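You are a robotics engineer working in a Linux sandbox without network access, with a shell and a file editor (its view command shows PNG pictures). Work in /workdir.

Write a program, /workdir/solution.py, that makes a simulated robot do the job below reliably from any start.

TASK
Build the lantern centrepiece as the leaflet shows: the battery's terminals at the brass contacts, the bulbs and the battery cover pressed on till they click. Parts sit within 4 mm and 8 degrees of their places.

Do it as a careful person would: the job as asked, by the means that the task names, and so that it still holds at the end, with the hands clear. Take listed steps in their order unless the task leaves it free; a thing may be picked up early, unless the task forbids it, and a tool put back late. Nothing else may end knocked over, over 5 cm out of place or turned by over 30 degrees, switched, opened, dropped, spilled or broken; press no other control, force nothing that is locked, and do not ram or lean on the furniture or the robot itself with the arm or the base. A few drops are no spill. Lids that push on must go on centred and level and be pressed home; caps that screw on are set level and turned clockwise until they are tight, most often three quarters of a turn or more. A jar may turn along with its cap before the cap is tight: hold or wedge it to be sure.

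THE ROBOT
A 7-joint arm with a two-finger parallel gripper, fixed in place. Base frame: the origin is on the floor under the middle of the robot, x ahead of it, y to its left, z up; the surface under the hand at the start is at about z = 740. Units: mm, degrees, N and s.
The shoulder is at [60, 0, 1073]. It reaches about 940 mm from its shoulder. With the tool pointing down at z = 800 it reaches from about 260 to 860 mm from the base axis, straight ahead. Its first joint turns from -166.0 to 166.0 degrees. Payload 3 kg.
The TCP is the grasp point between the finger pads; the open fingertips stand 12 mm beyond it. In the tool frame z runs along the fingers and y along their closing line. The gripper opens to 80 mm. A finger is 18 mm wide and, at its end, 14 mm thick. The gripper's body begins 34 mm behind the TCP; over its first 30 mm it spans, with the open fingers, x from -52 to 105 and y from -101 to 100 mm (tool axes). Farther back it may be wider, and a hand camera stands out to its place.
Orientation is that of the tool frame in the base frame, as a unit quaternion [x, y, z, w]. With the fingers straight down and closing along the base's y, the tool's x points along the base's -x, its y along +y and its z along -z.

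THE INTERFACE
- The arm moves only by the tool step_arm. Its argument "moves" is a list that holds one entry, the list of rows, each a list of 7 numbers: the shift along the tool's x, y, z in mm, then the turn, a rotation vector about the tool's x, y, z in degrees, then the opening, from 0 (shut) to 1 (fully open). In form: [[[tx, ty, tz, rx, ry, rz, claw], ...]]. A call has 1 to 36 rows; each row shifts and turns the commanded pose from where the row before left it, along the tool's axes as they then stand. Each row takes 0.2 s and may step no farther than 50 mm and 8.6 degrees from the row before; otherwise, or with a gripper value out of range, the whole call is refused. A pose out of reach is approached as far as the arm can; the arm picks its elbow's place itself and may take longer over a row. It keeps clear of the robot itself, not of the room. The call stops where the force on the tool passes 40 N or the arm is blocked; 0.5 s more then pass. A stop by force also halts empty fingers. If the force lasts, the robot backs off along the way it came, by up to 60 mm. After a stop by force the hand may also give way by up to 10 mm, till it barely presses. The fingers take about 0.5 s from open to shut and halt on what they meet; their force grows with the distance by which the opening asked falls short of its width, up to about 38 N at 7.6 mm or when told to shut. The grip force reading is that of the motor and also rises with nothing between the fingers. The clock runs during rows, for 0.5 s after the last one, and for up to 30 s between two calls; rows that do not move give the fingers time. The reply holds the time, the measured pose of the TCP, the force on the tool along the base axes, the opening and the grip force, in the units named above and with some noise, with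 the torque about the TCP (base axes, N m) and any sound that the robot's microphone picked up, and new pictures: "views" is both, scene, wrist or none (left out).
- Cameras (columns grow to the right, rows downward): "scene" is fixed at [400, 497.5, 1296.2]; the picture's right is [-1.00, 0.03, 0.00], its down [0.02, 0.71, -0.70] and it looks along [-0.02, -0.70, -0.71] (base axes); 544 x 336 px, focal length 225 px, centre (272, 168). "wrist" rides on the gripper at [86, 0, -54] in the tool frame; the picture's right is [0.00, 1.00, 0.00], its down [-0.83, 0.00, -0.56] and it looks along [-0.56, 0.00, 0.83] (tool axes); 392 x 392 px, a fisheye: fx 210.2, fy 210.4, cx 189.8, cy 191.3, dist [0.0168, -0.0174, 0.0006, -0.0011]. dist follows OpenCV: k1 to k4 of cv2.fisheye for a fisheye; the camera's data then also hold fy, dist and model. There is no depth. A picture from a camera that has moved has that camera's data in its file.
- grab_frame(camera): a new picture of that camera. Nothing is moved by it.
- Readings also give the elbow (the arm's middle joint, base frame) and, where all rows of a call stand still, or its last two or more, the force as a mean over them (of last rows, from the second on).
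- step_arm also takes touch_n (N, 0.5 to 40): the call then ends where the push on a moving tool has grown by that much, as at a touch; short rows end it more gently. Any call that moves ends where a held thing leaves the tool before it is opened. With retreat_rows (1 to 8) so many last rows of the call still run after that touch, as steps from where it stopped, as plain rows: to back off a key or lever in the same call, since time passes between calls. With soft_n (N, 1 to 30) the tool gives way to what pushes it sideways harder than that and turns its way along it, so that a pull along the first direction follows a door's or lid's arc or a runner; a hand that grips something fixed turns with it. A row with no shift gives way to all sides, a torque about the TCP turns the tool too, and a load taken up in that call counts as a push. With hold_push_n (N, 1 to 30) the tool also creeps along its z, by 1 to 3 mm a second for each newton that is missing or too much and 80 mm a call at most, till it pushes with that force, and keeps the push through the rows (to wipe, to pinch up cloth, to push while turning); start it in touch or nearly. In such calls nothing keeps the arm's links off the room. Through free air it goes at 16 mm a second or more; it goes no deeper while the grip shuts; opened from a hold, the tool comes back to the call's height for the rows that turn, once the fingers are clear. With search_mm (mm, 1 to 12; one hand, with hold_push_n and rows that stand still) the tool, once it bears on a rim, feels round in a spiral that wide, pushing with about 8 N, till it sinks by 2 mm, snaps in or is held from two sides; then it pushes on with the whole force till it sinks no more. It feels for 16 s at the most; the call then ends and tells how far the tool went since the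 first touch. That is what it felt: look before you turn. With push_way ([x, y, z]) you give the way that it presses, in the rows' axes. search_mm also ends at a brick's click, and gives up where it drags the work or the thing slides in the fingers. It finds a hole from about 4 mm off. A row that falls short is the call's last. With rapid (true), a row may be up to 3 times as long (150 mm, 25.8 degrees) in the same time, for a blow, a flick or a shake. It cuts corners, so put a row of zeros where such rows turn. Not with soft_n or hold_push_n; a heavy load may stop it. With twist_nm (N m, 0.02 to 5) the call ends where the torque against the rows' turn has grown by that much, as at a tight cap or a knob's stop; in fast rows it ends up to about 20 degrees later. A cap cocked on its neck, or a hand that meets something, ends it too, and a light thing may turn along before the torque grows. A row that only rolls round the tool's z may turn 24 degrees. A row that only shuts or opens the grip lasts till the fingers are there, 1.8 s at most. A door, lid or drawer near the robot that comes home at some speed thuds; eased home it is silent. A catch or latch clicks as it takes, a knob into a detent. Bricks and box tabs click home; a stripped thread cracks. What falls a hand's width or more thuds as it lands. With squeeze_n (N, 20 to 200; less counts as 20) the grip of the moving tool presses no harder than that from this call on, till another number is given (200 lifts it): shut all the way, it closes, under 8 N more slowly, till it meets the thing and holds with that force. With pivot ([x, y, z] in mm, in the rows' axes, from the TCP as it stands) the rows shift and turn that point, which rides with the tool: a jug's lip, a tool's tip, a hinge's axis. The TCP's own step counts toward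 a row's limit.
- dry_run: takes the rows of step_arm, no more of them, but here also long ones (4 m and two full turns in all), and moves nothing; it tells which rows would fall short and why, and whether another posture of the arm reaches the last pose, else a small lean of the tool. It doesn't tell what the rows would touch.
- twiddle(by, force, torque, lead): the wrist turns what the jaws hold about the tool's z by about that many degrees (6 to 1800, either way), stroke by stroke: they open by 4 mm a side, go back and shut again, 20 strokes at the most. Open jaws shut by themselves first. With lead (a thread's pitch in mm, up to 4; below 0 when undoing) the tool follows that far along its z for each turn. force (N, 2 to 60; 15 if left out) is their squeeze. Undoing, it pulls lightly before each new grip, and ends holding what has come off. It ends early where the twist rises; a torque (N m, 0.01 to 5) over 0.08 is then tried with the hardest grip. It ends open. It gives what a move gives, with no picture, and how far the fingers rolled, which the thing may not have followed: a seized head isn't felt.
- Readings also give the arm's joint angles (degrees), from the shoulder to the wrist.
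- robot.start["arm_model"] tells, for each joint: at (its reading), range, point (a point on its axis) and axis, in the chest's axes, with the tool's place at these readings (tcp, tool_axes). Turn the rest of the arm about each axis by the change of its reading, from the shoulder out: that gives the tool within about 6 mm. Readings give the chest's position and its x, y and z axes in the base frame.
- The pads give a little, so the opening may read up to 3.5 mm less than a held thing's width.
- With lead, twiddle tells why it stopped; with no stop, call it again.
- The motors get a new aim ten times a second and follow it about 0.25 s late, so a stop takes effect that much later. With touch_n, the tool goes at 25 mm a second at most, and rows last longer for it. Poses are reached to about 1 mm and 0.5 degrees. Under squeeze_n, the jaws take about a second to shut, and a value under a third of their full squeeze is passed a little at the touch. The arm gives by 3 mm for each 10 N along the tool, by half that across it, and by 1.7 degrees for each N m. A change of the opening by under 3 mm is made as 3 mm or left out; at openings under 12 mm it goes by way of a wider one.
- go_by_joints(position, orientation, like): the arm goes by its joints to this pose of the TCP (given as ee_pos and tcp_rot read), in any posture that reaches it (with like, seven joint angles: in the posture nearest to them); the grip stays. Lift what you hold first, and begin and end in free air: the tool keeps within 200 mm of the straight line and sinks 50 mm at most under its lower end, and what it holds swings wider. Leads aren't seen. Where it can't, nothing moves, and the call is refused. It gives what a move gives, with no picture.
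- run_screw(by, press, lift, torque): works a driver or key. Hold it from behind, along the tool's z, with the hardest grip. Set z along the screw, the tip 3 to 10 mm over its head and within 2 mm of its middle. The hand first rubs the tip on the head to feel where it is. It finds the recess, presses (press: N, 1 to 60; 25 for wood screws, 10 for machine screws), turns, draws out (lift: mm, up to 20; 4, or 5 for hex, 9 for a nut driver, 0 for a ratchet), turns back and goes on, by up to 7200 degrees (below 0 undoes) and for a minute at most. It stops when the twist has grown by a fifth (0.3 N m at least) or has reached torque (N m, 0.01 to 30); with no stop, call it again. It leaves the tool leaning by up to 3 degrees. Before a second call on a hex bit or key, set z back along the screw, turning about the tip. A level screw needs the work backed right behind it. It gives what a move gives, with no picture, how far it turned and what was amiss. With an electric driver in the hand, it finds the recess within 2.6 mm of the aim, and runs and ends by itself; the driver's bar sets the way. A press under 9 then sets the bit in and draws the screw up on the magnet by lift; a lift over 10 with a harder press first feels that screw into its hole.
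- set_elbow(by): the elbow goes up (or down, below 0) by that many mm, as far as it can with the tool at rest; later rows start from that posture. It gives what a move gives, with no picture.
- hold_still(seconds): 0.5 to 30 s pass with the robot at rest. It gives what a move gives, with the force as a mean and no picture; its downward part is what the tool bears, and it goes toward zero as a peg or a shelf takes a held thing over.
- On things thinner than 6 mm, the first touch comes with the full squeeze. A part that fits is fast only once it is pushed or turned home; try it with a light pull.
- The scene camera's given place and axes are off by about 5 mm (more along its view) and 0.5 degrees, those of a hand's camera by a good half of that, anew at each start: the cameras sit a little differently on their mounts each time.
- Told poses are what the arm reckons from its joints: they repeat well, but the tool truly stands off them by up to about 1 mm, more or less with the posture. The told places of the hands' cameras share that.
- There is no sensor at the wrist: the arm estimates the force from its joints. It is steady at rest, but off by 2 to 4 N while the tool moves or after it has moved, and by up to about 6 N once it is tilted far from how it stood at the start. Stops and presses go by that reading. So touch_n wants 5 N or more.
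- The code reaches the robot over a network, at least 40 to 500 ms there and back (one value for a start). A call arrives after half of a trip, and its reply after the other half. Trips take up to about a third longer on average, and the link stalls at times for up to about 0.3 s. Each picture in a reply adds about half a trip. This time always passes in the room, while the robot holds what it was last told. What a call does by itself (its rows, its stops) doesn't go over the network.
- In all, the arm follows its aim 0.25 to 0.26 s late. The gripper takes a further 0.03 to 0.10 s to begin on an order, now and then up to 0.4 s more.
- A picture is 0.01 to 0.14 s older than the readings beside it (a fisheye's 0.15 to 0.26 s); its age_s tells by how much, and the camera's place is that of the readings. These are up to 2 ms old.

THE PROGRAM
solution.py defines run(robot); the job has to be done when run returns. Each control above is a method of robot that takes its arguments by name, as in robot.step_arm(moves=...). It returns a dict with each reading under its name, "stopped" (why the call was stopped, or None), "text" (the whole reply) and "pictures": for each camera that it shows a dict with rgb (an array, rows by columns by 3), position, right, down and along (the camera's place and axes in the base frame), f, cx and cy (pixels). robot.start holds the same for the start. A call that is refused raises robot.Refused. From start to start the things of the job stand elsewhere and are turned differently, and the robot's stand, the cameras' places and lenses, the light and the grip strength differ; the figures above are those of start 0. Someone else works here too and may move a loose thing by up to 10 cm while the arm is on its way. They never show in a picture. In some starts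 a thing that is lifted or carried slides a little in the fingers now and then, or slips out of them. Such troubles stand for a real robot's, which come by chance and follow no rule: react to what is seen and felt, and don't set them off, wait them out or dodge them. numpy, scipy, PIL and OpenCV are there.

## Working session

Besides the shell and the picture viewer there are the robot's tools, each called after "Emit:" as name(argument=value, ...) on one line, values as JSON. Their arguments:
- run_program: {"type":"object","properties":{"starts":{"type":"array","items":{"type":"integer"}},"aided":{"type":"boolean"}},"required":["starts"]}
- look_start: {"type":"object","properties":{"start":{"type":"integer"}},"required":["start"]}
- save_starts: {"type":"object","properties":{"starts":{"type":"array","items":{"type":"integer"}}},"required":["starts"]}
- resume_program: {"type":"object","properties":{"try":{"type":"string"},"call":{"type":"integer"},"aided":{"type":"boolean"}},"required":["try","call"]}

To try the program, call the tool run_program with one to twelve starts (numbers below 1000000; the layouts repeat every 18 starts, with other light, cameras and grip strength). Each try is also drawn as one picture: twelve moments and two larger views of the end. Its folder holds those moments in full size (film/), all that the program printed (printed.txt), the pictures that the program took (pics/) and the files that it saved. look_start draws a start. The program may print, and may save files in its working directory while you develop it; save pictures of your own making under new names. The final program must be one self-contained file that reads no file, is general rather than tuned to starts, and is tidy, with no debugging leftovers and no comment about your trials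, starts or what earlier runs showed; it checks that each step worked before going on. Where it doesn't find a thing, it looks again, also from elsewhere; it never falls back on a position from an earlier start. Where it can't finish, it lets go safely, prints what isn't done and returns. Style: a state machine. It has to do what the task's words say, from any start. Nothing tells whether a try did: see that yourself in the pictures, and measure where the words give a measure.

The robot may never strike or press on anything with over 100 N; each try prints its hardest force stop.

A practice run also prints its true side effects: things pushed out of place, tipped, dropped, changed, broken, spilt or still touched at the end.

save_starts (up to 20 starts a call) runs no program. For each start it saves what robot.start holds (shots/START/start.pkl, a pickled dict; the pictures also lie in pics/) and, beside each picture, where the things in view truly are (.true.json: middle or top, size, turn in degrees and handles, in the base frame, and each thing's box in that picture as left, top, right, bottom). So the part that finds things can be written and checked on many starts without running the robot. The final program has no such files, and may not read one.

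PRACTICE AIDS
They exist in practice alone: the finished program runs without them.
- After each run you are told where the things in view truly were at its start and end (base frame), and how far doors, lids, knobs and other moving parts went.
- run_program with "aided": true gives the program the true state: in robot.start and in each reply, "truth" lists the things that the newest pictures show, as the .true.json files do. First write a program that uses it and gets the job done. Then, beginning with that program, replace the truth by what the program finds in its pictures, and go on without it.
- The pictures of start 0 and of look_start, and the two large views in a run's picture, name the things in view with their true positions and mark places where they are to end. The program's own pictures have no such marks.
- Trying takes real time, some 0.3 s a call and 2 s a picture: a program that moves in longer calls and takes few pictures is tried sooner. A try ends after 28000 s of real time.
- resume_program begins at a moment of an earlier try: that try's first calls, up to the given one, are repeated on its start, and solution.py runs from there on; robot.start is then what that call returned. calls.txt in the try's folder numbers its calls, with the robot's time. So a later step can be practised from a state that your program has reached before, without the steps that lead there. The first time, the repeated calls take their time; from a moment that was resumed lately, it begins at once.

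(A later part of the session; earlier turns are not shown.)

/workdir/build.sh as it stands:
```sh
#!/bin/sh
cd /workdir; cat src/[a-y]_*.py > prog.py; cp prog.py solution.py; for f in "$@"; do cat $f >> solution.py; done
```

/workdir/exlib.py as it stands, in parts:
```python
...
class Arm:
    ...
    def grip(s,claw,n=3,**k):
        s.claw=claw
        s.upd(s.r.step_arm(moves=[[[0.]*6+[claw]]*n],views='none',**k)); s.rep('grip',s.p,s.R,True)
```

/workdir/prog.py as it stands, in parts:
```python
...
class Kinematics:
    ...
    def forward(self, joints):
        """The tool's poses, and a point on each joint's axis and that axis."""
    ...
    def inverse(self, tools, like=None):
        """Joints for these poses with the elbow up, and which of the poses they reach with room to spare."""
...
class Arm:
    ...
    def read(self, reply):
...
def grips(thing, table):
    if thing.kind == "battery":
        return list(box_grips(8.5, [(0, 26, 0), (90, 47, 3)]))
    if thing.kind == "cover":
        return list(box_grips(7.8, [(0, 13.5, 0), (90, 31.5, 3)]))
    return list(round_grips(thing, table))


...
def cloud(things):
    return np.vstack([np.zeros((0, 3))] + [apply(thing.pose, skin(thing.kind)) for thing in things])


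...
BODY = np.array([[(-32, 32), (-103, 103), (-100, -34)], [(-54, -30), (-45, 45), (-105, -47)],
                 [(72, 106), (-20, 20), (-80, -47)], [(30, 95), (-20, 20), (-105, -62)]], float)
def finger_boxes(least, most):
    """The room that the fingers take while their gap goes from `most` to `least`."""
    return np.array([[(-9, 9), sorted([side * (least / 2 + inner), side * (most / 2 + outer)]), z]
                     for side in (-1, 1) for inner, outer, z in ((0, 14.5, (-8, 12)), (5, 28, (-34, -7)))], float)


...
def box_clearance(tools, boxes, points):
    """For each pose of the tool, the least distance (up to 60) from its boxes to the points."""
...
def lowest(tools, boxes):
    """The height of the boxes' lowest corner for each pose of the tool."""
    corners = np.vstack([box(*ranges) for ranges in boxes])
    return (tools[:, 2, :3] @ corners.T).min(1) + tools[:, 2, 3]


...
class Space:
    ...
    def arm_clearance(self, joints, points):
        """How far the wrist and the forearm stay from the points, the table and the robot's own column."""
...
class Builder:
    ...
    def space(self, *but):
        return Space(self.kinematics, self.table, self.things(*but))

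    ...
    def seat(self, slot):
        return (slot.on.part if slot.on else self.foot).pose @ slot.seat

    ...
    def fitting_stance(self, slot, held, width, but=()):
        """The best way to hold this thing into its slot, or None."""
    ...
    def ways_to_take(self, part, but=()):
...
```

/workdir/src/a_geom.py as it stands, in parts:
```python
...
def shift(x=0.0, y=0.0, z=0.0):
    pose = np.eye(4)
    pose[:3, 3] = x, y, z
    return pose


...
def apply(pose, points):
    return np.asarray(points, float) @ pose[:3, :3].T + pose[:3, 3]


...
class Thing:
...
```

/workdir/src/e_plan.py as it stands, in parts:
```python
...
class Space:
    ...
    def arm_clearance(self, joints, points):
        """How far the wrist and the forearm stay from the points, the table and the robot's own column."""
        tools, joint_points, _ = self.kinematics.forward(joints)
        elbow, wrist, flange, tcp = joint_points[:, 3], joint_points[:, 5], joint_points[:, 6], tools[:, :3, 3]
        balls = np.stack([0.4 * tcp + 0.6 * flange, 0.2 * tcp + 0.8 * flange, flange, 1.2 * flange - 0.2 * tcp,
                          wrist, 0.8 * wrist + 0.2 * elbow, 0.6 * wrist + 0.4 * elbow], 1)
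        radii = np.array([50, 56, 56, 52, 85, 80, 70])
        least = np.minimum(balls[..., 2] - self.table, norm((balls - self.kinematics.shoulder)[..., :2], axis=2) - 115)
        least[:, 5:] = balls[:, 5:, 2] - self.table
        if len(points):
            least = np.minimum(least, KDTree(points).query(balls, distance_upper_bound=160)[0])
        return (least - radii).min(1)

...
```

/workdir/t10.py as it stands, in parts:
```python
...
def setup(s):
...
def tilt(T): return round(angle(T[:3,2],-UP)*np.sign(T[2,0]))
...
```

```bash
cd /workdir && cat src/f_job.py
```

```text
# ---------------------------------------------------------------- the job

@dataclass(eq=False)
class Slot:
    """A place in the centrepiece: `seat` is its pose on the foot or on the part in the slot `on`."""
    kind: str
    seat: np.ndarray
    entry: float
    on: "Slot" = None
    clicks: bool = False
    part: Thing = None
    tries: int = 0

    def turns(self):
        return {"battery": [0], "cover": [0, 180]}.get(self.kind, range(0, 360, 15))


def leaflet_slots():
    """The places in the order of the leaflet's steps; within a step the low outer ones come first."""
    row = [(0, "short stem", "white lantern"), (4, "short stem", "white lantern"),
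           (1, "medium stem", "yellow lantern"), (3, "medium stem", "yellow lantern"),
           (2, "long stem", "red lantern")]
    stems = [Slot(kind, shift(*HOLES[hole], SOCKET_FLOOR), 20) for hole, kind, _ in row]
    tops = [shift(z=HEAD_TOP[stem.kind]) for stem in stems]
    return [Slot("battery", shift(0, POCKET_Y, SOCKET_FLOOR), 20),
            Slot("cover", shift(0, POCKET_Y, 25.3), 3, clicks=True), *stems,
            *(Slot("bulb", top, PIN, stem, clicks=True) for stem, top in zip(stems, tops)),
            *(Slot(kind, top, 29, stem) for stem, top, (_, _, kind) in zip(stems, tops, row))]


@dataclass
class Plan:
    """How to take a part, and where to put it aside if it cannot go straight to its slot."""
    part: Thing
    grip: Grip
    stance: Stance
    cost: float
    aside: bool = False


class State(Enum):
    SURVEY = auto()
    CALIBRATE = auto()
    CHOOSE = auto()
    SEARCH = auto()
    APPROACH = auto()
    GRASP = auto()
    CARRY = auto()
    INSERT = auto()
    RELEASE = auto()
    PUT_ASIDE = auto()
    RECOVER = auto()
    INSPECT = auto()
    GIVE_UP = auto()
    DONE = auto()


class Builder:
    """The state machine; each state is a method that returns the next state."""

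    def __init__(self, robot):
        self.arm, self.kinematics = Arm(robot), Kinematics(robot.start)
        self.mount, self.table, self.white = MOUNT, TABLE, None
        self.slots, self.slot, self.plan = leaflet_slots(), None, None
        self.foot, self.leaflet, self.loose = None, None, []
        self.held, self.held_width = None, 0.0
        self.views, self.stance = [], None
        self.suspect_spot = None
        self.surveys = self.searches = self.troubles = 0

    def run(self):
        state = State.SURVEY
        while state is not State.DONE:
            try:
                state = getattr(self, state.name.lower())()
            except Trouble as trouble:
                print(f"{state.name.lower()}: {trouble}")
                self.troubles += 1
                state = State.DONE if state is State.GIVE_UP else State.GIVE_UP if self.troubles > 25 else State.RECOVER
        missing = Counter(slot.kind for slot in self.slots if not slot.part)
        print("Not fitted: " + ", ".join(f"{count} x {kind}" for kind, count in missing.items())
              if missing else "The centrepiece is built.")

    # ---- what is where

    def fitted(self):
        return [slot.part for slot in self.slots if slot.part]

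    def things(self, *but):
        everything = [self.foot, self.leaflet, *self.loose, *self.fitted()]
        return [thing for thing in everything if thing and thing not in but]

    def space(self, *but):
        return Space(self.kinematics, self.table, self.things(*but))

    def unaccounted(self):
        """How many of each kind are neither on the table, in the hand nor fitted."""
        expected = Counter([slot.kind for slot in self.slots if not slot.part] + ["holder"])
        return expected - Counter(thing.kind for thing in self.loose + [self.held] if thing)

    def seat(self, slot):
        return (slot.on.part if slot.on else self.foot).pose @ slot.seat

    def move_foot(self, pose):
        change = pose @ inv(self.foot.pose)
        for thing in [self.foot, *self.fitted()]:
            thing.pose = change @ thing.pose

    # ---- moving and looking

    def look(self):
        return View(self.arm.picture(), self.arm.gap, self.mount, self.held)

    def overview(self, view):
        return Overview(view, self.white, self.table)

    def check_hold(self):
        if self.held and self.arm.gap < self.held_width - max(4, 0.15 * self.held_width):
            kind, self.held = self.held.kind, None
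            raise Trouble(f"the {kind} is no longer between the fingers")

    def slide(self, goal, pace=25, **options):
        """A straight move through free air."""
        for _ in range(2):
            free = self.arm.slide(goal, pace, **options)
            self.check_hold()
            if not free:
                raise Trouble(f"the hand was stopped: {self.arm.stopped}")
            if norm(goal[:3, 3] - self.arm.pose[:3, 3]) < 4:
                return
        raise Trouble("the hand fell short of its aim")

    def rise(self, by, pace=25):
        self.slide(shift(z=by) @ self.arm.pose, pace)

    def travel(self, stance, above=0.0):
        """Takes the hand over everything to a point above the stance."""
        goal = Stance(shift(z=above) @ stance.tool, stance.joints, 0)
        first, swing, last = self.space().route(self.arm.pose, self.arm.joints, goal, self.arm.gap, self.held)
        if norm(first[:3, 3] - self.arm.pose[:3, 3]) > 5:
            self.slide(first, 35)
        legs = int(abs(swing[-1, 0] - swing[0, 0]) // 45) + 1
        for joints in np.linspace(swing[0], swing[-1], legs + 1)[1:]:
            self.arm.swing(self.kinematics.forward(joints[None])[0][0], joints)
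            self.check_hold()
            if self.arm.stopped:
                raise Trouble(f"the arm was stopped: {self.arm.stopped}")
        if norm(last[:3, 3] - goal.tool[:3, 3]) > 1:
            self.slide(goal.tool, 30)

    def views_from(self, tools):
        views = []
        for stance in filter(None, self.space().stances(tools, 61, (), rise=0) if tools else ()):
            self.travel(stance)
            views.append(self.look())
        return views

    def lookout(self, bearing, radius, height, tilt):
        return self.kinematics.around_shoulder(bearing, radius, self.table + height) @ hand(0, tilt)

    def views_around(self, spot, variant=0):
        """Pictures of a spot and its surroundings from three places."""
        bearing, radius = self.kinematics.polar(spot)
        radius = np.clip(radius - 20 - 50 * (variant % 2), 360, 690)
        aside = np.degrees((85 + 35 * (variant % 3)) / radius)
        return self.views_from([self.lookout(bearing + side * aside, radius + out, 235, 10 if radius < 600 else 0)
                                for side, out in ((-1, 0), (0, -45), (1, 0))])

    def sweep(self, variant):
        """Pictures of the whole table: an inner ring, then an outer one wherever the table reaches that far."""
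        offset = (0, 0.5, -0.3)[variant % 3]
        views = self.views_from([self.lookout(25 * (k + offset), 470 - 40 * (variant % 2), 260, 10)
                                 for k in range(-3, 4)])
        if self.white is None:
            self.white = table_colour(views)
        inner = [self.overview(view) for view in views]
        bearings = [b for b in 15 * (np.arange(6, -7, -1) + offset) if any(
            overview.shows_table_at(self.kinematics.around_shoulder(b, radius, 0)[:3, 3])
            for overview in inner for radius in (620, 690))]
        return views + self.views_from([self.lookout(b, 690 - 30 * (variant % 2), 290, 0) for b in bearings])

    def take_stock(self, views):
        """Brings the map up to date with these pictures."""
        overviews = [self.overview(view) for view in views]
        for thing in [self.foot, *self.loose]:
            others = self.things(thing)
            seen = [o for o in overviews if o.sees(thing, () if thing is self.foot else others)]
            checked = Thing(thing.kind, thing.pose)
            if len(seen) < 2 or trust(checked, seen, others) > 0.7 * TRUSTED:
                if thing is not self.foot:
                    thing.pose = checked.pose
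            elif thing is self.foot:
                for foot in find_things(overviews, [self.leaflet] * bool(self.leaflet), ["foot"]):
                    self.move_foot(foot.pose)
            else:
                self.loose.remove(thing)
        if self.unaccounted():
            self.loose += find_things(overviews, self.things(), self.unaccounted())

    # ---- planning

    def placings(self, held, width, poses, touched, but=()):
        """Stances that bring the held thing into any of these poses."""
        tools = [pose @ inv(held.pose) for pose in poses]
        return self.space(*but).stances(tools, width, touched, GATE - 20)

    def fitting_stance(self, slot, held, width, but=()):
        """The best way to hold this thing into its slot, or None."""
        seat = self.seat(slot)
        seat = shift(*seat[:3, 3]) @ turn(z=heading(self.foot.pose[:3, 0]))
        if slot.kind == "battery":
            seat = shift(z=max(0, 21.4 + tip_depth(inv(held.pose)) - inv(held.pose)[2, 3])) @ seat
        touched = [slot.on.part] if slot.on else [self.foot] + self.fitted()[:2]
        if slot.kind in LANTERNS:
            touched += [other.part for other in self.slots if other.on is slot.on]
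        return best(self.placings(held, width, [seat @ turn(z=yaw) for yaw in slot.turns()], touched, but))

    def ways_to_take(self, part, but=()):
        plans, options = [], grips(part, self.table)
        for width in {grip.width for grip in options}:
            group = [grip for grip in options if grip.width == width]
            stances = self.space(*but).stances([part.pose @ grip.pose for grip in group], width, [part])
            plans += [Plan(part, grip, stance, grip.cost + stance.cost)
                      for grip, stance in zip(group, stances) if stance]
        return sorted(plans, key=lambda plan: plan.cost)

    def direct_plan(self, slot, part, plans):
        """The cheapest of these plans by which the part also goes into the slot."""
        chosen, tried = None, set()
        for plan in plans:
            if chosen and plan.cost > chosen.cost:
                break
            key = tuple((plan.grip.pose[2] if len(slot.turns()) > 2 else plan.grip.pose).round(2).flat)
            if plan.grip.for_fitting and key not in tried:
                tried.add(key)
                stance = self.fitting_stance(slot, Thing(part.kind, inv(plan.grip.pose)), plan.grip.width, [part])
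                if stance and (not chosen or plan.cost + stance.cost < chosen.cost):
                    chosen = Plan(part, plan.grip, plan.stance, plan.cost + stance.cost)
        return chosen

    def free_spots(self):
        """Places on the table between the things, easy to reach, the roomiest first."""
        points = cloud(self.things())[:, :2]
        sides = ConvexHull(cloud([self.foot, *self.loose] + [self.leaflet] * bool(self.leaflet))[:, :2]).equations
        spots = np.array([self.kinematics.around_shoulder(bearing, radius, self.table)[:3, 3]
                          for bearing, radius in product(range(-90, 91, 4), range(380, 700, 25))])
        spots = spots[(spots[:, :2] @ sides[:, :2].T + sides[:, 2]).max(1) < 0]
        room = KDTree(points).query(spots[:, :2])[0]
        remote = abs(norm((spots - self.kinematics.shoulder)[:, :2], axis=1) - 500)
        return spots[np.argsort(remote / 6 - np.minimum(room, 110))]

    # ---- states

    def survey(self):
        self.arm.jaws(80)
        self.views = self.sweep(self.surveys)
        self.surveys += 1
        overviews = [self.overview(view) for view in self.views]
        self.leaflet = self.leaflet or find_leaflet(overviews)
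        for self.foot in find_things(overviews, self.things(), ["foot"]):
            return State.CALIBRATE
        return State.SURVEY if self.surveys < 3 else State.GIVE_UP

    def calibrate(self):
        bearing, _ = self.kinematics.polar(self.foot.centre)
        views = self.views_from([
            shift(*self.foot.centre[:2], self.table + height) @ turn(z=bearing + yaw) @ shift(out) @ hand(0, tilt)
            for yaw, tilt, out, height in ((-90, 20, 10, 170), (0, 0, 50, 180), (80, 20, 10, 170), (170, 0, 50, 180))])
        self.mount, self.foot.pose, support = calibrate(self.foot, views, [])
        if support < 0.5:
            self.mount, self.foot = MOUNT, None
            return State.SURVEY if self.surveys < 3 else State.GIVE_UP
        self.table = self.foot.pose[2, 3]
        for view in self.views + views:
            view.mount = self.mount
        self.take_stock(self.views + views)
        if self.unaccounted():
            self.take_stock(self.views + self.sweep(self.surveys))
        return State.CHOOSE

    def choose(self):
        self.slot = next((slot for slot in self.slots if not slot.part), None)
        if not self.slot:
            return State.INSPECT
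        parts = [thing for thing in self.loose if thing.kind == self.slot.kind]
        if not parts:
            return State.SEARCH
        self.slot.tries += 1
        if self.slot.tries > 9:
            return State.GIVE_UP
        ways = {part: self.ways_to_take(part) for part in parts}
        direct = [self.direct_plan(self.slot, part, plans) for part, plans in ways.items()]
        self.plan = best(direct)
        if not self.plan or self.plan.cost > 22 and self.slot.tries == 1:
            detour = best(plans[0] for plans in ways.values() if plans)
            if detour and (not self.plan or detour.cost + 12 < self.plan.cost):
                self.plan, detour.aside = detour, True
        self.plan = self.plan or self.way_to_clear(parts)
        return State.APPROACH if self.plan else State.GIVE_UP

    def way_to_clear(self, parts):
        """A plan to put aside a loose part that is in the way of one of these."""
        for part in parts:
            near = sorted((t for t in self.loose if t is not part and t.kind != "holder"),
                          key=lambda thing: norm(thing.centre - part.centre))[:3]
            for group in [[thing] for thing in near] + [near]:
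                if self.ways_to_take(part, group):
                    plan = best(plans[0] for plans in map(self.ways_to_take, group) if plans)
                    if plan:
                        plan.aside = True
                        return plan
        return None

    def search(self):
        """Looks again: around the spot where something has changed, and over the whole table if need be."""
        self.searches += 1
        if self.searches > 14:
            return State.GIVE_UP
        lacking = self.unaccounted() if self.suspect_spot is not None else Counter()
        views = []
        if self.suspect_spot is not None:
            views = self.views_around(self.suspect_spot, self.searches)
            self.take_stock(views)
        if not views or self.unaccounted() - Counter(["holder"]):
            self.take_stock(views + self.sweep(self.searches))
        self.suspect_spot = None
        return State.CARRY if self.held else State.CHOOSE

    def approach(self):
        """Goes over the part and makes sure that it and its neighbours are still where they were."""
        part, grip = self.plan.part, self.plan.grip
        if self.arm.gap < 60:
            self.arm.jaws(70)
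        self.travel(self.plan.stance, GATE)
        high = self.look()
        overview = self.overview(high)
        for thing in self.loose:
            others = self.things(thing)
            if thing is part or norm(thing.centre - part.centre) < 220 and overview.sees(thing, others):
                pose, support = locate(thing, [high], (3, 3, 0.7, 0, 0, 8), others, (6, 4, 2.5, 1.5))
                likeness = overview.likeness(Thing(thing.kind, pose), overview.shown)
                if support[0] < 0.25 or support[0] * likeness < 0.08:
                    print(f"the {thing.kind} is not where it was seen")
                    self.suspect_spot = thing.centre
                    return State.SEARCH
                if thing is part:
                    part.pose = self.without_spin(part, pose)
        self.arm.opening = open_gap(grip.width) / 80
        self.slide(shift(z=38) @ part.pose @ grip.pose)
        pose, support = locate(part, [high, self.look()], (2, 2, 0.5, 0, 0, 4), self.things(part), (4, 2.5, 1.5))
        if support[1] < 0.2:
            print(f"the {part.kind} is not under the hand")
            self.suspect_spot = part.centre
            self.rise(GATE - 38)
            return State.SEARCH
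        pose[2, 3] = part.pose[2, 3]
        part.pose = self.without_spin(part, pose)
        return State.GRASP

    def without_spin(self, part, pose):
        """The new pose, on the table as before; a standing round part keeps its old turn."""
        if part.kind not in ("battery", "cover") and part.pose[2, 2] > 0.8:
            return shift(*(pose - part.pose)[:2, 3]) @ part.pose
        return shift(z=part.pose[2, 3] - pose[2, 3]) @ pose

    def grasp(self):
        part, grip = self.plan.part, self.plan.grip
        goal = part.pose @ grip.pose
        self.slide(shift(z=4) @ goal, 5, touch_n=9)
        self.arm.slide(goal, 2, touch_n=9)
        self.arm.jaws(0, squeeze_n=20)
        if part.kind not in LANTERNS:
            self.arm.jaws(0, squeeze_n=200)
        if abs(self.arm.gap - grip.width) > 3.5:
            raise Trouble(f"the fingers did not close on the {part.kind}")
        along = (inv(self.arm.pose) @ goal)[:3, 3]
        self.held, self.held_width = Thing(part.kind, shift(along[0], 0, along[2]) @ inv(grip.pose)), self.arm.gap
        self.loose.remove(part)
        self.rise(15, 8)
        self.rise(GATE - 15)
        self.measure_hold([self.look()])
        return State.PUT_ASIDE if self.plan.aside else State.CARRY

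    def measure_hold(self, views):
        """Finds how the held part sits in the fingers; tells whether it has slid."""
        pose, support = locate_in_hand(self.held, views, (0.5, 0.25, 0.5, 0.4, 0.8, 0.4))
        self.held = Thing(self.held.kind, pose)
        for view in views:
            view.held = Thing(self.held.kind, view.tool @ pose)
        return False

    def carry(self):
        """Brings the part over its slot and measures both once more."""
        slot = self.slot
        self.stance = self.fitting_stance(slot, self.held, self.held_width)
        if not self.stance:
            return State.PUT_ASIDE
        self.travel(self.stance, slot.entry + 45)
        self.views = [self.look()]
        self.measure_hold(self.views)
        pose, support = locate(self.foot, self.views, (3, 3, 1, 0, 0, 1), self.fitted() + self.loose, (8, 5, 3, 2, 1.5))
        if support[0] < 0.35:
            print("the foot is not where it was seen")
            self.suspect_spot = self.foot.centre
            self.rise(40)
            return State.SEARCH
        self.move_foot(pose)
        return State.INSERT

    def aim(self):
        """The tool's pose in which the held part sits in its slot, near the chosen stance."""
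        seat = self.seat(self.slot)
        planned = self.stance.tool @ self.held.pose
        if len(self.slot.turns()) > 2:
            spin = heading((inv(seat) @ planned)[:3, 0])
        else:
            spin = min(self.slot.turns(), key=lambda yaw: angle((seat @ turn(z=yaw))[:3, 0], planned[:3, 0]))
        return seat @ turn(z=spin) @ inv(self.held.pose)

    def measure_slot(self, views):
        others = self.fitted() + self.loose
        pose, support = locate(self.foot, views[-1:], (1, 1, 0.7, 0, 0, 0.3), others, (3, 2, 1.5))
        self.move_foot(pose)
        if self.slot.on:
            stem = self.slot.on.part
            upright = Thing(stem.kind, self.seat(self.slot.on))
            pose, support = locate(upright, views, (0.4, 0.4, 0.4, 0.8, 0.8, 0), self.things(stem), (4, 2.5, 1.5),
                                   upright.pose[:3, 3])
            stem.pose = pose

    def insert(self):
        slot = self.slot
        self.slide(shift(z=slot.entry + 12) @ self.aim(), 12)
        self.views.append(self.look())
        self.measure_hold(self.views[-1:])
        self.measure_slot(self.views)
        goal = self.aim()
        stop_at = 0.0
        if slot.kind == "battery":
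            stop_at = max(0, self.foot.pose[2, 3] + FOOT_TOP + 1.4 + tip_depth(goal) - goal[2, 3])
        rings = [(0, 0)] + [(1.0, a) for a in range(0, 360, 90)] + [(1.9, a) for a in range(45, 405, 60)]
        for radius, bearing in rings:
            tried = shift(*radius * turn(z=heading(goal[:3, 1]) + 90 + bearing)[:2, 0]) @ goal
            for height in (5, 2.5, 1.5):
                self.arm.slide(shift(z=slot.entry + height) @ tried, 4)
            self.check_hold()
            clicks = self.arm.clicks
            self.arm.slide(shift(z=stop_at - (0 if stop_at else 4)) @ tried, 1.5, touch_n=7)
            self.check_hold()
            short = self.arm.pose[2, 3] - goal[2, 3] - stop_at
            if slot.clicks and short < 5:
                self.press()
                if self.arm.clicks > clicks:
                    return State.RELEASE
            elif short < 2.5:
                return State.RELEASE
        self.rise(slot.entry + 30)
        return State.PUT_ASIDE

    def press(self):
        """Pushes straight down until there is a click, then takes the load off."""
        clicks, before = self.arm.clicks, self.arm.force
        down = -self.arm.pose[2, :3]
        way = down * [0.5, 0.5, 1]
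        way /= way @ down
        for _ in range(12):
            self.arm.step([[*0.8 * way, 0, 0, 0]] * 2)
            self.check_hold()
            if self.arm.clicks > clicks or self.arm.stopped or self.arm.force[2] > 32:
                break
        for _ in range(4):
            if self.arm.force[2] < 5:
                break
            self.arm.step([[*-0.2 * (self.arm.force[2] - 2) * way, 0, 0, 0]])

    def release(self):
        slot = self.slot
        self.held = None
        self.arm.jaws(open_gap(self.held_width))
        slot.part = Thing(slot.kind, self.seat(slot))
        self.rise(40, 10)
        view = self.look()
        pose, support = locate(slot.part, [view], (2, 2, 1, 0, 0, 0), self.things(slot.part))
        self.rise(45)
        print(f"{slot.kind} fitted")
        return State.CHOOSE

    def put_aside(self):
        """Sets the held part down on a free spot, from where it can be taken better."""
        kind = self.held.kind
        up = (self.arm.pose @ self.held.pose)[2, :3]
        attitudes = [pose @ turn(z=spin) for pose, _ in resting_poses(kind)
                     for spin in ([0] if pose[2, 2] > 0.8 else [heading(pose[2, :3]) - heading(up)])]
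        attitudes.sort(key=lambda pose: angle(pose[2, :3], up))
        for spot, attitude in product(self.free_spots()[:24:3], attitudes):
            poses = [shift(*spot) @ turn(z=yaw) @ attitude for yaw in range(0, 360, 30)]
            options = [(stance, pose) for stance, pose in zip(self.placings(self.held, self.held_width, poses, ()), poses)
                       if stance]
            for stance, pose in sorted(options, key=lambda option: option[0].cost)[:4]:
                part = Thing(kind, pose)
                if kind != self.slot.kind or self.direct_plan(self.slot, part, self.ways_to_take(part)):
                    self.travel(stance, GATE - 20)
                    self.slide(shift(z=8) @ stance.tool)
                    self.arm.slide(shift(z=-3) @ stance.tool, 1, touch_n=6)
                    self.held = None
                    self.arm.jaws(open_gap(self.held_width))
                    self.loose.append(part)
                    self.rise(40, 10)
                    self.rise(GATE - 40)
                    print(f"{kind} put aside")
                    return State.CHOOSE
        return State.GIVE_UP

    def recover(self):
        """Gets the hand clear after a mishap, and looks at what has changed."""
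        self.suspect_spot = self.arm.pose[:3, 3]
        if not self.held:
            self.arm.jaws(max(self.arm.gap, open_gap(self.plan.grip.width)) if self.plan else 80)
        if self.arm.pose[2, 3] < self.table + 180:
            self.arm.slide(shift(z=self.table + 180 - self.arm.pose[2, 3]) @ self.arm.pose, 15)
        return State.SEARCH if self.foot else State.SURVEY

    def inspect(self):
        self.arm.jaws(80)
        self.views_around(self.foot.centre)
        return State.DONE

    def give_up(self):
        return State.DONE


def run(robot):
    Builder(robot).run()
```

```bash
cd /workdir && export OMP_NUM_THREADS=1 OPENBLAS_NUM_THREADS=1 && cat dev.py && ./build.sh && cat > t11.py <<'E'
from t10 import *
b=setup(18)
for sl in b.slots[:2]:
    p=[t for t in b.loose if t.kind==sl.kind][0]; b.loose.remove(p); sl.part=Thing(sl.kind,b.seat(sl))
sl=b.slots[2]
print([t.kind for t in b.loose])
for p in [t for t in b.loose if t.kind==sl.kind]:
    print(p.pose.round(2))
    W=b.ways_to_take(p); print(len(W),[(round(w.cost,1),tilt(w.stance.tool)) for w in W[:10]])
    if W:
        w=W[0]; print(b.fitting_stance(sl,Thing(p.kind,inv(w.grip.pose)),w.grip.width,[p]))
E
python3 t11.py
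```

```text
import glob,json,sys,time,pickle
import numpy as np, cv2
from PIL import Image
from prog import *
import prog
np.set_printoptions(suppress=True,precision=2,linewidth=220)
def pic(f):
    d=json.load(open(f.replace('.png','.json'))); d['rgb']=np.array(Image.open(f).convert('RGB')); return d
def rundir(s): return glob.glob('runs/00[89]_start%d'%s)[0]
def survey(s,mount=MOUNT): return [View(pic(f),80,mount) for f in sorted(glob.glob(rundir(s)+'/pics/*wrist.png'))]
NAME={'oak centrepiece foot':'foot','block battery':'battery','battery cover':'cover','lantern bulb':'bulb','stem holder':'holder'}
def thing(t):
    k=NAME.get(t['name'],t['name'].replace('small ','')); c=np.array(t['centre'])
    if k=='bulb' and t['tilt']>45: return Thing(k,shift(c[0],c[1],748)@turn(z=t['yaw'])@turn(y=90)@shift(z=-14.5))
    if k=='leaflet': return Thing(k,shift(c[0],c[1],740)@turn(z=t['yaw'])@shift(y=-95))
    return Thing(k,shift(c[0],c[1],740)@turn(z=t['yaw']))
def truth(s): return [thing(t) for t in json.load(open(rundir(s)+'/data.json'))['truth']]
def draw(view,sightings,x=None,size=400,gamma=.7,box=None):
    uv=np.vstack([view.pixels(apply(s.placing(x),s.points)) for s in sightings])
    if len(uv)==0: return np.zeros((size,size,3),np.uint8)
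    m=(uv.min(0)+uv.max(0))/2; h=max(25,np.abs(uv-m).max()*1.15)
    if box: m,h=np.array(box[:2]),box[2]
    k=size/2/h
    im=cv2.warpAffine(view.image,np.array([[k,0,size/2-k*m[0]],[0,k,size/2-k*m[1]]]),(size,size),flags=cv2.INTER_CUBIC)
    im=(255*(im.clip(0,255)/255.)**gamma).astype(np.uint8)
    for s in sightings:
        p=view.pixels(apply(s.placing(x),s.points)); e=np.full(len(p),9.); e[s.clear]=abs(s.errors(x))
        for q,ee in zip((p-m)*k+size/2,e): cv2.circle(im,tuple(np.round(q).astype(int)),1,(0,255,0) if ee<.8 else (255,0,0) if ee<9 else (0,80,255),-1)
    return im
def show(t,view,others=(),**k):
    b=inv(view.camera); s=Sighting(view,t.shape,lambda x:b@t.pose,others); s.measure(None,1.5); return draw(view,[s],**k)
def sheet(ims,cols,f='v/a.png'):
    ims=list(ims); ims+= [ims[0]*0]*(-len(ims)%cols)
    Image.fromarray(np.vstack([np.hstack(ims[i:i+cols]) for i in range(0,len(ims),cols)])).save(f)
['short stem', 'white lantern', 'medium stem', 'yellow lantern', 'long stem', 'red lantern', 'medium stem', 'yellow lantern', 'short stem', 'white lantern', 'bulb', 'bulb', 'bulb', 'bulb', 'bulb', 'holder']
[[ -0.97  -0.26   0.   470.  ]
 [  0.26  -0.97   0.    43.  ]
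 [  0.     0.     1.   739.3 ]
 [  0.     0.     0.     1.  ]]
0 []
[[ -0.66   0.75   0.   474.  ]
 [ -0.75  -0.66   0.   159.  ]
 [  0.     0.     1.   739.3 ]
 [  0.     0.     0.     1.  ]]
0 []
```

```bash
cd /workdir && export OMP_NUM_THREADS=1 OPENBLAS_NUM_THREADS=1 && cat >> t11.py <<'E'
p=[t for t in b.loose if t.kind==sl.kind][0]
G=grips(p,b.table); tools=np.array([p.pose@g.pose for g in G])[:9]
S=b.space(); j,good=b.kinematics.inverse(tools); print(good,j)
ev=cloud(S.things); ot=cloud([t for t in S.things if t is not p])
print(lowest(tools,BODY)-b.table, S.arm_clearance(j,ev))
for z in (0,25,55):
    print(box_clearance(shift(z=z)@tools,finger_boxes(27,46),ot),box_clearance(shift(z=z)@tools,BODY,ev))
for t in S.things: print(t.kind,t.centre,box_clearance(tools,finger_boxes(27,46),cloud([t]))[0],box_clearance(tools,BODY,cloud([t]))[0])
E
python3 t11.py | tail -42; grep -n "holder\|stem" v/truth.txt | head -20
```

```text
 [  0.26  -0.97   0.    43.  ]
 [  0.     0.     1.   739.3 ]
 [  0.     0.     0.     1.  ]]
0 []
[[ -0.66   0.75   0.   474.  ]
 [ -0.75  -0.66   0.   159.  ]
 [  0.     0.     1.   739.3 ]
 [  0.     0.     0.     1.  ]]
0 []
[ True  True  True False  True  True  True  True False] [[   5.98   16.61    0.    152.29    0.01   11.1  -159.03]
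 [  27.87   20.18  -17.37  158.85    4.4   -11.61 -157.21]
 [   4.35   18.8     0.69  143.      9.04   32.65 -168.21]
 [  36.03   28.89  -19.14  161.98   14.06  -27.   -157.22]
 [   2.3    24.44    0.64  132.12   10.84   52.7  -170.88]
 [   1.09   29.57    0.59  124.27   11.41   65.37 -171.75]
 [   0.04   35.47    0.57  116.09   11.88   77.61 -172.23]
 [  -0.87   41.96    0.58  107.65   12.37   89.52 -172.37]
 [  63.46   45.66  -37.99  165.64   12.27  -27.   -133.53]]
[ 79.    69.56  62.96  58.44  32.7   12.87  -5.99 -23.3   40.05] [-2.63 -3.08 -3.25 -7.46 -2.8  -1.88 -3.04 -4.01 -3.23]
[50.96 50.36 47.7  49.69 43.57 41.66 40.86 41.23 48.76] [ 9.35 16.29  0.   11.67  0.    0.    0.    0.    5.01]
[53.43 54.95 51.45 55.12 47.68 44.57 41.75 39.84 53.99] [28.09 39.68 15.91 32.09  5.22  0.    0.    0.   23.82]
[60.   60.   60.   60.   58.45 57.38 55.4  52.4  60.  ] [54.47 60.   43.18 58.95 31.25 23.12 15.1   8.14 48.39]
foot [ 552.   -107.    753.25] 60.0 52.3540368398115
leaflet [920.86 -37.88 873.87] 60.0 60.0
short stem [470.   43.  768.3] 0.0 21.299999999999955
white lantern [ 669.  -479.   762.8] 60.0 60.0
medium stem [548.  126.  780.8] 53.37121139077307 9.351045656692927
yellow lantern [ 528.  -299.   762.8] 60.0 60.0
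long stem [806.  295.  793.3] 60.0 60.0
red lantern [ 615.  -321.   762.8] 60.0 60.0
medium stem [540.  247.  780.8] 60.0 60.0
yellow lantern [ 786.  -303.   762.8] 60.0 60.0
short stem [474.  159.  768.3] 50.96405255441914 22.2098709135757
white lantern [ 491.  -442.   762.8] 60.0 60.0
bulb [630.9   59.92 747.3 ] 60.0 60.0
bulb [598.13 289.96 747.3 ] 60.0 60.0
bulb [662.96 268.13 747.3 ] 60.0 60.0
bulb [798.94 355.88 747.3 ] 60.0 60.0
bulb [450.13 365.99 747.3 ] 60.0 60.0
holder [720.  260.  749.3] 60.0 60.0
battery [ 559.27 -128.33  755.3 ] 60.0 60.0
cover [ 560.43 -127.86  775.85] 60.0 60.0
2:   block battery (775,-148,748 y-107 t0 r730); bulb (450,366,748 y177 t93 r534) (598,290,748 y164 t93 r611) (631,60,748 y38 t93 r574) (663,267,748 y-72 t93 r659); long stem (806,295,794 y-37 t0 r802); medium stem (540,247,781 y-90 t0 r539) (548,126,781 y84 t0 r504); oak centrepiece foot (552,-107,754 y22 t0 r503); short stem (471,43,769 y165 t0 r413) (475,159,769 y-131 t0 r444); red (615,-321,763 y90 t0 r641); white (491,-442,763 y-42 t0 r617) (668,-479,763 y95 t0 r774); yellow (527,-299,763 y146 t0 r554) (786,-304,763 y155 t0 r787)
4:   block battery (755,-88,748 y-84 t0 r700); bulb (392,246,748 y113 t93 r413) (501,212,748 y142 t93 r489) (569,329,748 y28 t93 r606) (622,292,748 y123 t93 r633); long stem (647,482,794 y137 t0 r759); medium stem (664,423,781 y-165 t0 r737) (706,-7,781 y-62 t0 r646); oak centrepiece foot (597,66,754 y-92 t0 r541); short stem (492,36,769 y27 t0 r433) (549,276,769 y-105 t0 r561); red (658,-166,763 y67 t0 r620); white (496,-370,763 y-151 t0 r571) (738,-287,763 y17 t0 r736); yellow (493,-202,763 y14 t0 r477) (937,-166,763 y59 t0 r892)
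6:   block battery (727,18,748 y2 t0 r667); bulb (432,373,748 y26 t93 r526) (496,457,748 y19 t93 r631) (572,343,748 y-165 t93 r616) (609,239,748 y20 t93 r598); long stem (518,611,794 y-114 t0 r763); medium stem (733,296,781 y179 t0 r735) (819,443,781 y178 t0 r878); oak centrepiece foot (465,115,754 y176 t0 r421); short stem (517,243,769 y-139 t0 r517) (676,282,769 y-126 t0 r677); red (600,-55,763 y90 t0 r542); white (447,-225,763 y38 t0 r447) (649,-253,763 y-128 t0 r641); yellow (525,-28,763 y180 t0 r465) (674,-136,763 y-60 t0 r628)
8:   block battery (853,68,748 y101 t0 r795); bulb (480,298,748 y-62 t93 r514) (594,360,748 y16 t93 r644) (626,495,748 y-42 t93 r751) (684,383,748 y-97 t93 r732); long stem (712,581,794 y-128 t0 r873); medium stem (753,134,781 y22 t0 r705) (759,243,781 y17 t0 r740); oak centrepiece foot (605,138,754 y-99 t0 r562); short stem (606,574,769 y-60 t0 r792) (842,190,769 y159 t0 r804); red (696,-127,763 y-100 t0 r648); white (700,-303,763 y48 t0 r708) (810,-115,763 y-71 t0 r758); yellow (610,-99,763 y-50 t0 r558) (791,-258,763 y39 t0 r775)
10:   block battery (635,-58,748 y-134 t0 r577); bulb (383,434,748 y-161 t93 r541) (438,259,748 y-74 t93 r458) (460,408,748 y-29 t93 r571) (580,241,754 y56 t0 r573); long stem (426,355,794 y-83 t0 r509); medium stem (617,562,781 y179 t0 r791) (665,385,781 y-136 t0 r717); oak centrepiece foot (442,150,754 y-179 t0 r410); short stem (639,320,769 y-59 t0 r661) (751,119,769 y-24 t0 r701); red (753,-99,763 y107 t0 r700); white (351,-202,763 y-42 t0 r354) (557,-214,763 y-134 t0 r541); yellow (491,-49,763 y36 t0 r433) (722,-238,763 y127 t0 r703)
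12:   block battery (749,16,748 y-17 t0 r689); bulb (518,517,748 y12 t93 r690) (567,627,748 y85 t93 r806) (578,371,748 y-176 t93 r637) (620,383,754 y91 t0 r678); long stem (799,506,794 y129 t0 r895); medium stem (556,448,781 y-174 t0 r668) (620,550,781 y11 t0 r784); oak centrepiece foot (541,136,754 y-87 t0 r499); short stem (462,403,769 y-8 t0 r569) (739,285,769 y-43 t0 r736); red (669,12,763 y-177 t0 r609); white (560,-202,763 y174 t0 r539) (652,-276,763 y-108 t0 r653); yellow (565,-99,763 y-108 t0 r514) (806,-95,763 y-75 t0 r752)
14:   block battery (724,82,748 y-3 t0 r669); bulb (459,270,748 y-126 t93 r481) (492,356,748 y116 t93 r559) (521,294,748 y-179 t93 r546) (579,312,748 y95 t93 r605); long stem (584,486,794 y80 t0 r714); medium stem (617,592,781 y51 t0 r812) (676,143,781 y101 t0 r632); oak centrepiece foot (465,148,754 y-170 t0 r431); short stem (548,575,769 y-169 t0 r754) (778,328,769 y172 t0 r789); red (520,-56,763 y-20 t0 r463); white (605,-54,763 y92 t0 r547) (671,-206,763 y29 t0 r644); yellow (413,-20,763 y-115 t0 r353) (678,-51,763 y-84 t0 r620)
16:   block battery (720,-2,748 y3 t0 r660); bulb (567,416,748 y35 t93 r655) (571,372,748 y-170 t93 r632) (646,348,748 y2 t93 r681) (714,490,748 y-60 t93 r817); long stem (476,306,794 y-30 t0 r516); medium stem (650,300,781 y-151 t0 r661) (661,450,781 y-25 t0 r750); oak centrepiece foot (570,73,754 y99 t0 r515); short stem (665,501,769 y-10 t0 r785) (724,59,769 y104 t0 r666); red (666,-169,763 y-157 t0 r629); white (616,-328,763 y31 t0 r645) (782,-257,763 y-103 t0 r766); yellow (541,-188,763 y-22 t0 r516) (825,-133,763 y-133 t0 r776)
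18:   block battery (733,-11,748 y-74 t0 r673); bulb (398,321,748 y12 t93 r466) (410,550,748 y-109 t93 r651) (546,437,748 y-35 t93 r653) (557,311,748 y111 t93 r586); long stem (853,377,794 y-32 t0 r878); medium stem (565,505,781 y-154 t0 r714) (648,558,781 y123 t0 r810); oak centrepiece foot (531,134,754 y3 t0 r489); short stem (627,384,769 y35 t0 r684) (687,377,769 y83 t0 r731); red (642,-40,763 y-163 t0 r583); white (484,-173,763 y-13 t0 r457) (628,-195,763 y162 t0 r600); yellow (499,-47,763 y137 t0 r441) (758,-169,763 y-174 t0 r718)
20:   block battery (782,23,748 y178 t0 r722); bulb (472,325,748 y107 t93 r524) (551,530,748 y108 t93 r722) (601,395,748 y-3 t93 r669) (639,354,748 y-143 t93 r678); long stem (642,450,794 y-3 t0 r735); medium stem (718,545,781 y51 t0 r854) (770,164,781 y-29 t0 r728); oak centrepiece foot (467,41,754 y-115 t0 r409); short stem (645,100,769 y-17 t0 r593) (667,285,769 y23 t0 r670); red (733,-149,763 y-167 t0 r689); white (715,-272,763 y109 t0 r709) (716,-363,763 y-170 t0 r749); yellow (480,-207,763 y-51 t0 r468) (863,-209,763 y139 t0 r829)
22:   block battery (807,-8,748 y155 t0 r747); bulb (475,230,748 y-142 t93 r474) (501,333,748 y-70 t93 r552) (550,435,748 y170 t93 r655) (598,317,748 y-1 t93 r624); long stem (589,578,794 y-7 t0 r783); medium stem (557,383,781 y-7 t0 r627) (822,256,781 y-25 t0 r803); oak centrepiece foot (613,98,754 y-91 t0 r561); short stem (700,518,769 y-4 t0 r823) (701,466,769 y-34 t0 r792); red (796,-104,763 y-78 t0 r743); white (524,-285,763 y-69 t0 r544) (740,-250,763 y-68 t0 r724); yellow (607,-178,763 y69 t0 r575) (842,-232,763 y-73 t0 r815)
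24:   block battery (697,87,748 y-21 t0 r642); bulb (492,307,748 y2 t93 r529) (563,310,748 y-175 t93 r590) (576,471,748 y-28 t93 r698) (612,336,748 y-25 t93 r646); long stem (458,526,794 y-16 t0 r659); medium stem (664,534,781 y-33 t0 r806) (791,293,781 y-59 t0 r787); oak centrepiece foot (517,85,754 y-95 t0 r464); short stem (520,457,769 y-120 t0 r648) (741,564,769 y78 t0 r884); red (722,-184,763 y-117 t0 r687); white (571,-251,763 y101 t0 r569) (706,-314,763 y63 t0 r718); yellow (573,-144,763 y47 t0 r532) (829,-177,763 y132 t0 r789)
26:   block battery (711,-51,748 y-169 t0 r652); bulb (498,131,748 y-71 t93 r457) (518,349,748 y108 t93 r575) (537,298,748 y132 t93 r562) (542,416,748 y-179 t93 r636); long stem (850,370,794 y-90 t0 r872); medium stem (579,540,781 y-29 t0 r748) (587,293,781 y15 t0 r602); oak centrepiece foot (591,67,754 y-88 t0 r535); short stem (374,342,769 y52 t0 r464) (777,275,769 y175 t0 r767); red (572,-220,763 y98 t0 r557); white (453,-335,763 y87 t0 r516) (674,-401,763 y-130 t0 r733); yellow (384,-90,763 y-17 t0 r336) (744,-243,763 y-151 t0 r725)
28:   block battery (757,63,748 y-126 t0 r699); bulb (515,493,748 y6 t93 r670) (623,607,748 y-99 t93 r827) (668,395,748 y55 t93 r725) (699,448,748 y-14 t93 r780); long stem (576,433,794 y40 t0 r673); medium stem (643,101,781 y-13 t0 r591) (703,338,781 y53 t0 r726); oak centrepiece foot (480,195,754 y105 t0 r463); short stem (651,508,769 y-179 t0 r779) (707,601,769 y128 t0 r883); red (728,-15,763 y26 t0 r668); white (576,-140,763 y-173 t0 r534) (697,-171,763 y172 t0 r659); yellow (573,-60,763 y-63 t0 r516) (864,-110,763 y20 t0 r811)
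30:   block battery (457,-525,748 y175 t0 r658); bulb (620,-75,748 y-165 t93 r565) (654,-137,748 y-108 t93 r609) (678,-85,748 y120 t93 r623) (856,-56,748 y11 t93 r797); long stem (503,17,794 y106 t0 r443); medium stem (727,-312,781 y63 t0 r736) (731,-165,781 y128 t0 r690); oak centrepiece foot (401,-226,754 y14 t0 r409); short stem (770,-131,769 y-132 t0 r721) (833,-338,769 y121 t0 r843); red (371,-539,763 y-143 t0 r622); white (124,-488,763 y-29 t0 r492) (436,-614,763 y-136 t0 r719); yellow (241,-439,763 y-102 t0 r474) (328,-639,763 y31 t0 r692)
32:   block battery (825,33,748 y-13 t0 r765); bulb (460,294,748 y-134 t93 r496) (558,305,748 y-152 t93 r583) (597,401,748 y174 t93 r670) (613,573,748 y20 t93 r796); long stem (852,418,794 y100 t0 r895); medium stem (436,344,781 y-2 t0 r509) (841,235,781 y-179 t0 r815); oak centrepiece foot (495,81,754 y-172 t0 r442); short stem (506,236,769 y-164 t0 r504) (692,421,769 y-7 t0 r759); red (720,-3,763 y-174 t0 r660); white (627,-153,763 y71 t0 r587) (781,-292,763 y144 t0 r777); yellow (505,-156,763 y-1 t0 r471) (828,-159,763 y27 t0 r784)
34:   block battery (736,81,748 y-98 t0 r680); bulb (511,436,748 y21 t93 r627) (607,569,748 y75 t93 r789) (643,337,748 y38 t93 r673) (769,355,748 y-166 t93 r792); long stem (646,414,794 y-66 t0 r717); medium stem (477,509,781 y43 t0 r658) (821,416,781 y-150 t0 r867); oak centrepiece foot (501,199,754 y-74 t0 r483); short stem (682,616,769 y162 t0 r875) (708,345,769 y-167 t0 r734); red (661,-6,763 y-69 t0 r601); white (533,-117,763 y-5 t0 r487) (787,-204,763 y-79 t0 r755); yellow (403,-48,763 y90 t0 r346) (813,-55,763 y-41 t0 r755)
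36:   block battery (746,165,748 y-50 t0 r705); bulb (483,373,748 y70 t93 r563) (560,333,748 y102 t93 r600) (572,416,748 y40 t93 r659) (661,593,748 y-31 t93 r844); long stem (537,483,794 y105 t0 r678); medium stem (445,451,781 y-100 t0 r592) (853,431,781 y154 t0 r902); oak centrepiece foot (589,122,754 y-87 t0 r542); short stem (654,374,769 y42 t0 r701) (797,381,769 y-136 t0 r829); red (720,-18,763 y41 t0 r660); white (529,-271,763 y-135 t0 r541) (654,-199,763 y108 t0 r626); yellow (355,-9,763 y39 t0 r295) (744,-129,763 y76 t0 r696)
```

View /workdir/start0/pics/000_scene.png

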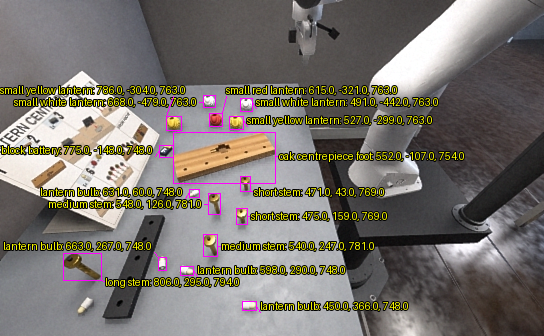

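```bash
cd /workdir && export OMP_NUM_THREADS=1 OPENBLAS_NUM_THREADS=1 && cat > t12.py <<'E'
from t10 import *
b=setup(18); K=b.kinematics
T,P,A=K.forward(K.rest[None]); print(T[0]); print(apply(inv(T[0]),P[0])); print(A[0]@T[0][:3,:3]); print(K.low,K.high)
E
python3 t12.py; ls runs; ls runs/007*
```

```text
[[  -1.    -0.    -0.   270.4]
 [  -0.     1.     0.  -308. ]
 [   0.     0.    -1.  1017.5]
 [   0.     0.     0.     1. ]]
[[ 210.39  308.04  -55.19]
 [ 210.39  308.04  -55.19]
 [ 298.09  422.36 -336.41]
 [ 257.11  361.38 -373.95]
 [  51.48   71.49 -206.95]
 [  51.48   71.49 -206.95]
 [   0.04    0.04 -100.  ]]
[[ 0.    0.   -1.  ]
 [-0.79  0.61 -0.  ]
 [ 0.28  0.36 -0.89]
 [-0.82  0.57 -0.03]
 [-0.46 -0.65  0.61]
 [-0.81  0.58  0.  ]
 [-0.    0.    1.  ]]
[-164.  -99. -164.    6. -164.  -33. -209.] [164.  99. 164. 174. 164. 179. 119.]
002_start1
003_start0
004_start0
005_start0
006_start0
007_start0
008_start18
008_start19
008_start20
008_start21
008_start22
008_start23
009_start24
009_start25
009_start26
009_start27
009_start28
009_start29
009_start30
009_start31
009_start32
009_start33
009_start34
009_start35
calls.txt
film
film.png
pics
printed.txt
solution.py
```

```bash
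cd /workdir && export OMP_NUM_THREADS=1 OPENBLAS_NUM_THREADS=1 && python3 - <<'E'
s=open('src/e_plan.py').read()
old=s[s.index("        elbow, wrist, flange, tcp ="):s.index("        radii = ")]
new='''        elbow, wrist = joint_points[:, 3], joint_points[:, 5]
        balls = np.stack([tools[:, :3, 3] - behind * tools[:, :3, 2] for behind in (124, 166, 207, 248)]
                         + [wrist + share * (elbow - wrist) for share in (0, 0.2, 0.4)], 1)
'''
s=s.replace(old,new); open('src/e_plan.py','w').write(s)
E
./build.sh; time python3 t10.py
```

```text
18 INSPECT 8s bay:0/0 cor:0/0 shm:15/15 shm:0/0 mem:0/0 mem:0/0 lom:-15/-15 bub:37/-53 bub:45/-45 bub:37/-53 ASIDE bulb r659 t-15 c13 bub:-12/78 ASIDE bulb r820 t30 c16 bub:-12/78 whn:0/0 whn:0/0 yen:0/0 yen:0/0 ren:0/0
19 GIVE_UP 9s bay:20/20!16 cor:20/20 shm:0/0 shm:0/0 mem:0/0 mem:0/0 lom:0/0 bub:45/-45 bub:37/-53 bub:37/-53 bub:37/-53 bub:28/-62 whn:0/0 whn:0/0 yen:0/0
20 INSPECT 8s bay:0/0 ASIDE medium stem r735 t0 c0 cor:0/0 shm:0/0 shm:45/45 mem:0/0 mem:45/45 lom:0/0 bub:37/-53 bub:-22/68 bub:37/-53 bub:-22/68 bub:0/90 whn:0/0 whn:-15/-15!21 yen:0/0 yen:0/0!13 ren:0/0
21 INSPECT 8s bay:-20/-20 ASIDE medium stem r740 t0 c0 ASIDE short stem r804 t-15 c2 cor:-20/-20 shm:0/0 shm:-15/-15 mem:0/0 mem:0/0 lom:-30/-30 bub:-22/68 bub:37/-53 bub:0/90!16 bub:28/-62 ASIDE bulb r643 t15 c7 bub:28/-62!19 whn:0/0 whn:0/0 yen:0/0 yen:0/0 ren:0/0
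23 INSPECT 7s bay:0/0 cor:0/0 shm:0/0 shm:0/0 mem:0/0 mem:0/0 lom:-40/-40!12 bub:0/0 bub:-22/68!16 ASIDE bulb r754 t0 c6 bub:37/-53 ASIDE bulb r637 t30 c9 bub:-22/68 ASIDE bulb r805 t30 c10 bub:-12/78!18 whn:0/0 whn:0/0 yen:0/0 yen:0/0 ren:0/0
22 INSPECT 9s bay:0/0 cor:0/0 shm:0/0 shm:45/45 mem:0/0 mem:30/30 lom:15/15 bub:15/15 bub:-22/68 bub:37/-53 bub:-22/68 bub:0/90 whn:0/0 ASIDE white lantern r354 t0 c10 whn:45/45!38 yen:0/0 yen:0/0!14 ren:0/0
25 INSPECT 6s bay:0/0 cor:0/0 shm:0/0 shm:15/15 mem:0/0 mem:0/0 lom:0/0 bub:-12/78!20 ASIDE bulb r632 t0 c6 bub:-22/68 bub:-12/78 ASIDE bulb r734 t0 c6 bub:37/-53 ASIDE bulb r817 t-28 c21 bub:37/-53 whn:0/0 whn:0/0 yen:0/0 yen:0/0 ren:0/0
24 INSPECT 8s bay:10/10 cor:20/20 shm:0/0 shm:45/45 mem:0/0 mem:15/15 lom:0/0 bub:37/-53 bub:-22/68 bub:45/-45 bub:-12/78 bub:0/90 whn:0/0 whn:-15/-15!20 yen:0/0 yen:0/0!18 ren:0/0
27 INSPECT 8s bay:0/0 cor:0/0 shm:0/0 shm:15/15 mem:0/0 mem:30/30 lom:0/0 bub:37/-53 bub:45/-45 bub:28/-62 bub:-22/68 bub:15/-75 whn:0/0 whn:0/0 yen:0/0 yen:-15/-15!14 ren:0/0
26 INSPECT 10s bay:0/0 cor:0/0 shm:15/15 shm:0/0 mem:0/0 mem:-15/-15 lom:45/45 bub:-22/68 bub:37/-53 bub:37/-53 bub:37/-53 bub:-12/78 whn:0/0 whn:0/0 yen:0/0 yen:0/0 ren:0/0
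28 INSPECT 8s bay:-10/-10 cor:0/0 shm:-15/-15 shm:-15/-15 mem:0/0 mem:-15/-15 lom:0/0 bub:-12/78 bub:37/-53 bub:37/-53 bub:28/-62!13 ASIDE bulb r623 t0 c6 bub:-22/68!28 whn:0/0 whn:0/0 yen:0/0 yen:-15/-15 ren:0/0
29 INSPECT 8s bay:0/0 cor:0/0!14 shm:0/0 ASIDE medium stem r806 t-15 c2 shm:45/45!15 mem:0/0 mem:0/0 lom:0/0 bub:37/-53 bub:-22/68!12 bub:28/-62 ASIDE bulb r529 t0 c9 bub:-12/78!14 ASIDE bulb r590 t30 c9 bub:0/90!13 whn:0/0 whn:0/0 yen:0/0 yen:0/0 ren:0/0
31 GIVE_UP 1s ASIDE red lantern r668 t0 c4 bay:0/0!12 cor:0/0 shm:0/0
30 GIVE_UP 7s bay:0/0 cor:0/0 shm:0/0 shm:0/0 mem:0/0 mem:0/0 lom:45/45 bub:-22/68 bub:37/-53 bub:37/-53 bub:28/-62!17 ASIDE bulb r457 t-15 c13 ASIDE bulb r430 t0 c7 ASIDE bulb r430 t0 c7 ASIDE bulb r430 t0 c7 ASIDE bulb r430 t0 c7 ASIDE bulb r430 t0 c7 ASIDE bulb r430 t0 c7 ASIDE bulb r430 t0 c7 ASIDE bulb r430 t0 c7
32 INSPECT 9s bay:20/20 cor:0/0 shm:30/30 shm:-30/-30 mem:30/30 mem:0/0 lom:15/15 bub:45/-45 bub:-12/78 bub:45/-45 bub:0/90 ASIDE bulb r797 t-20 c11 bub:0/90 whn:-15/-15!19 whn:0/0 yen:0/0!13 yen:0/0 ren:0/0
33 INSPECT 9s bay:0/0 cor:0/0 shm:0/0 shm:30/30 mem:0/0 mem:15/15 lom:-40/-40!12 bub:45/-45 bub:-12/78 bub:-22/68 bub:-12/78 ASIDE bulb r796 t-15 c10 bub:15/-75 whn:0/0 whn:-15/-15!19 yen:0/0 yen:-15/-15!12 ren:0/0
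35 GIVE_UP 2s bay:0/0 cor:0/0 shm:0/0 shm:-15/-15 mem:0/0
34 INSPECT 8s bay:0/0 cor:0/0 shm:0/0 shm:45/45!13 mem:0/0 mem:-40/-40 lom:0/0 bub:37/-53 bub:-22/68!13 bub:28/-62 ASIDE bulb r789 t15 c8 bub:-12/78 ASIDE bulb r792 t-15 c30 bub:-12/78 whn:0/0 whn:0/0 yen:0/0 yen:0/0 ren:0/0
real	1m11.571s
user	2m19.673s
sys	0m0.581s
```

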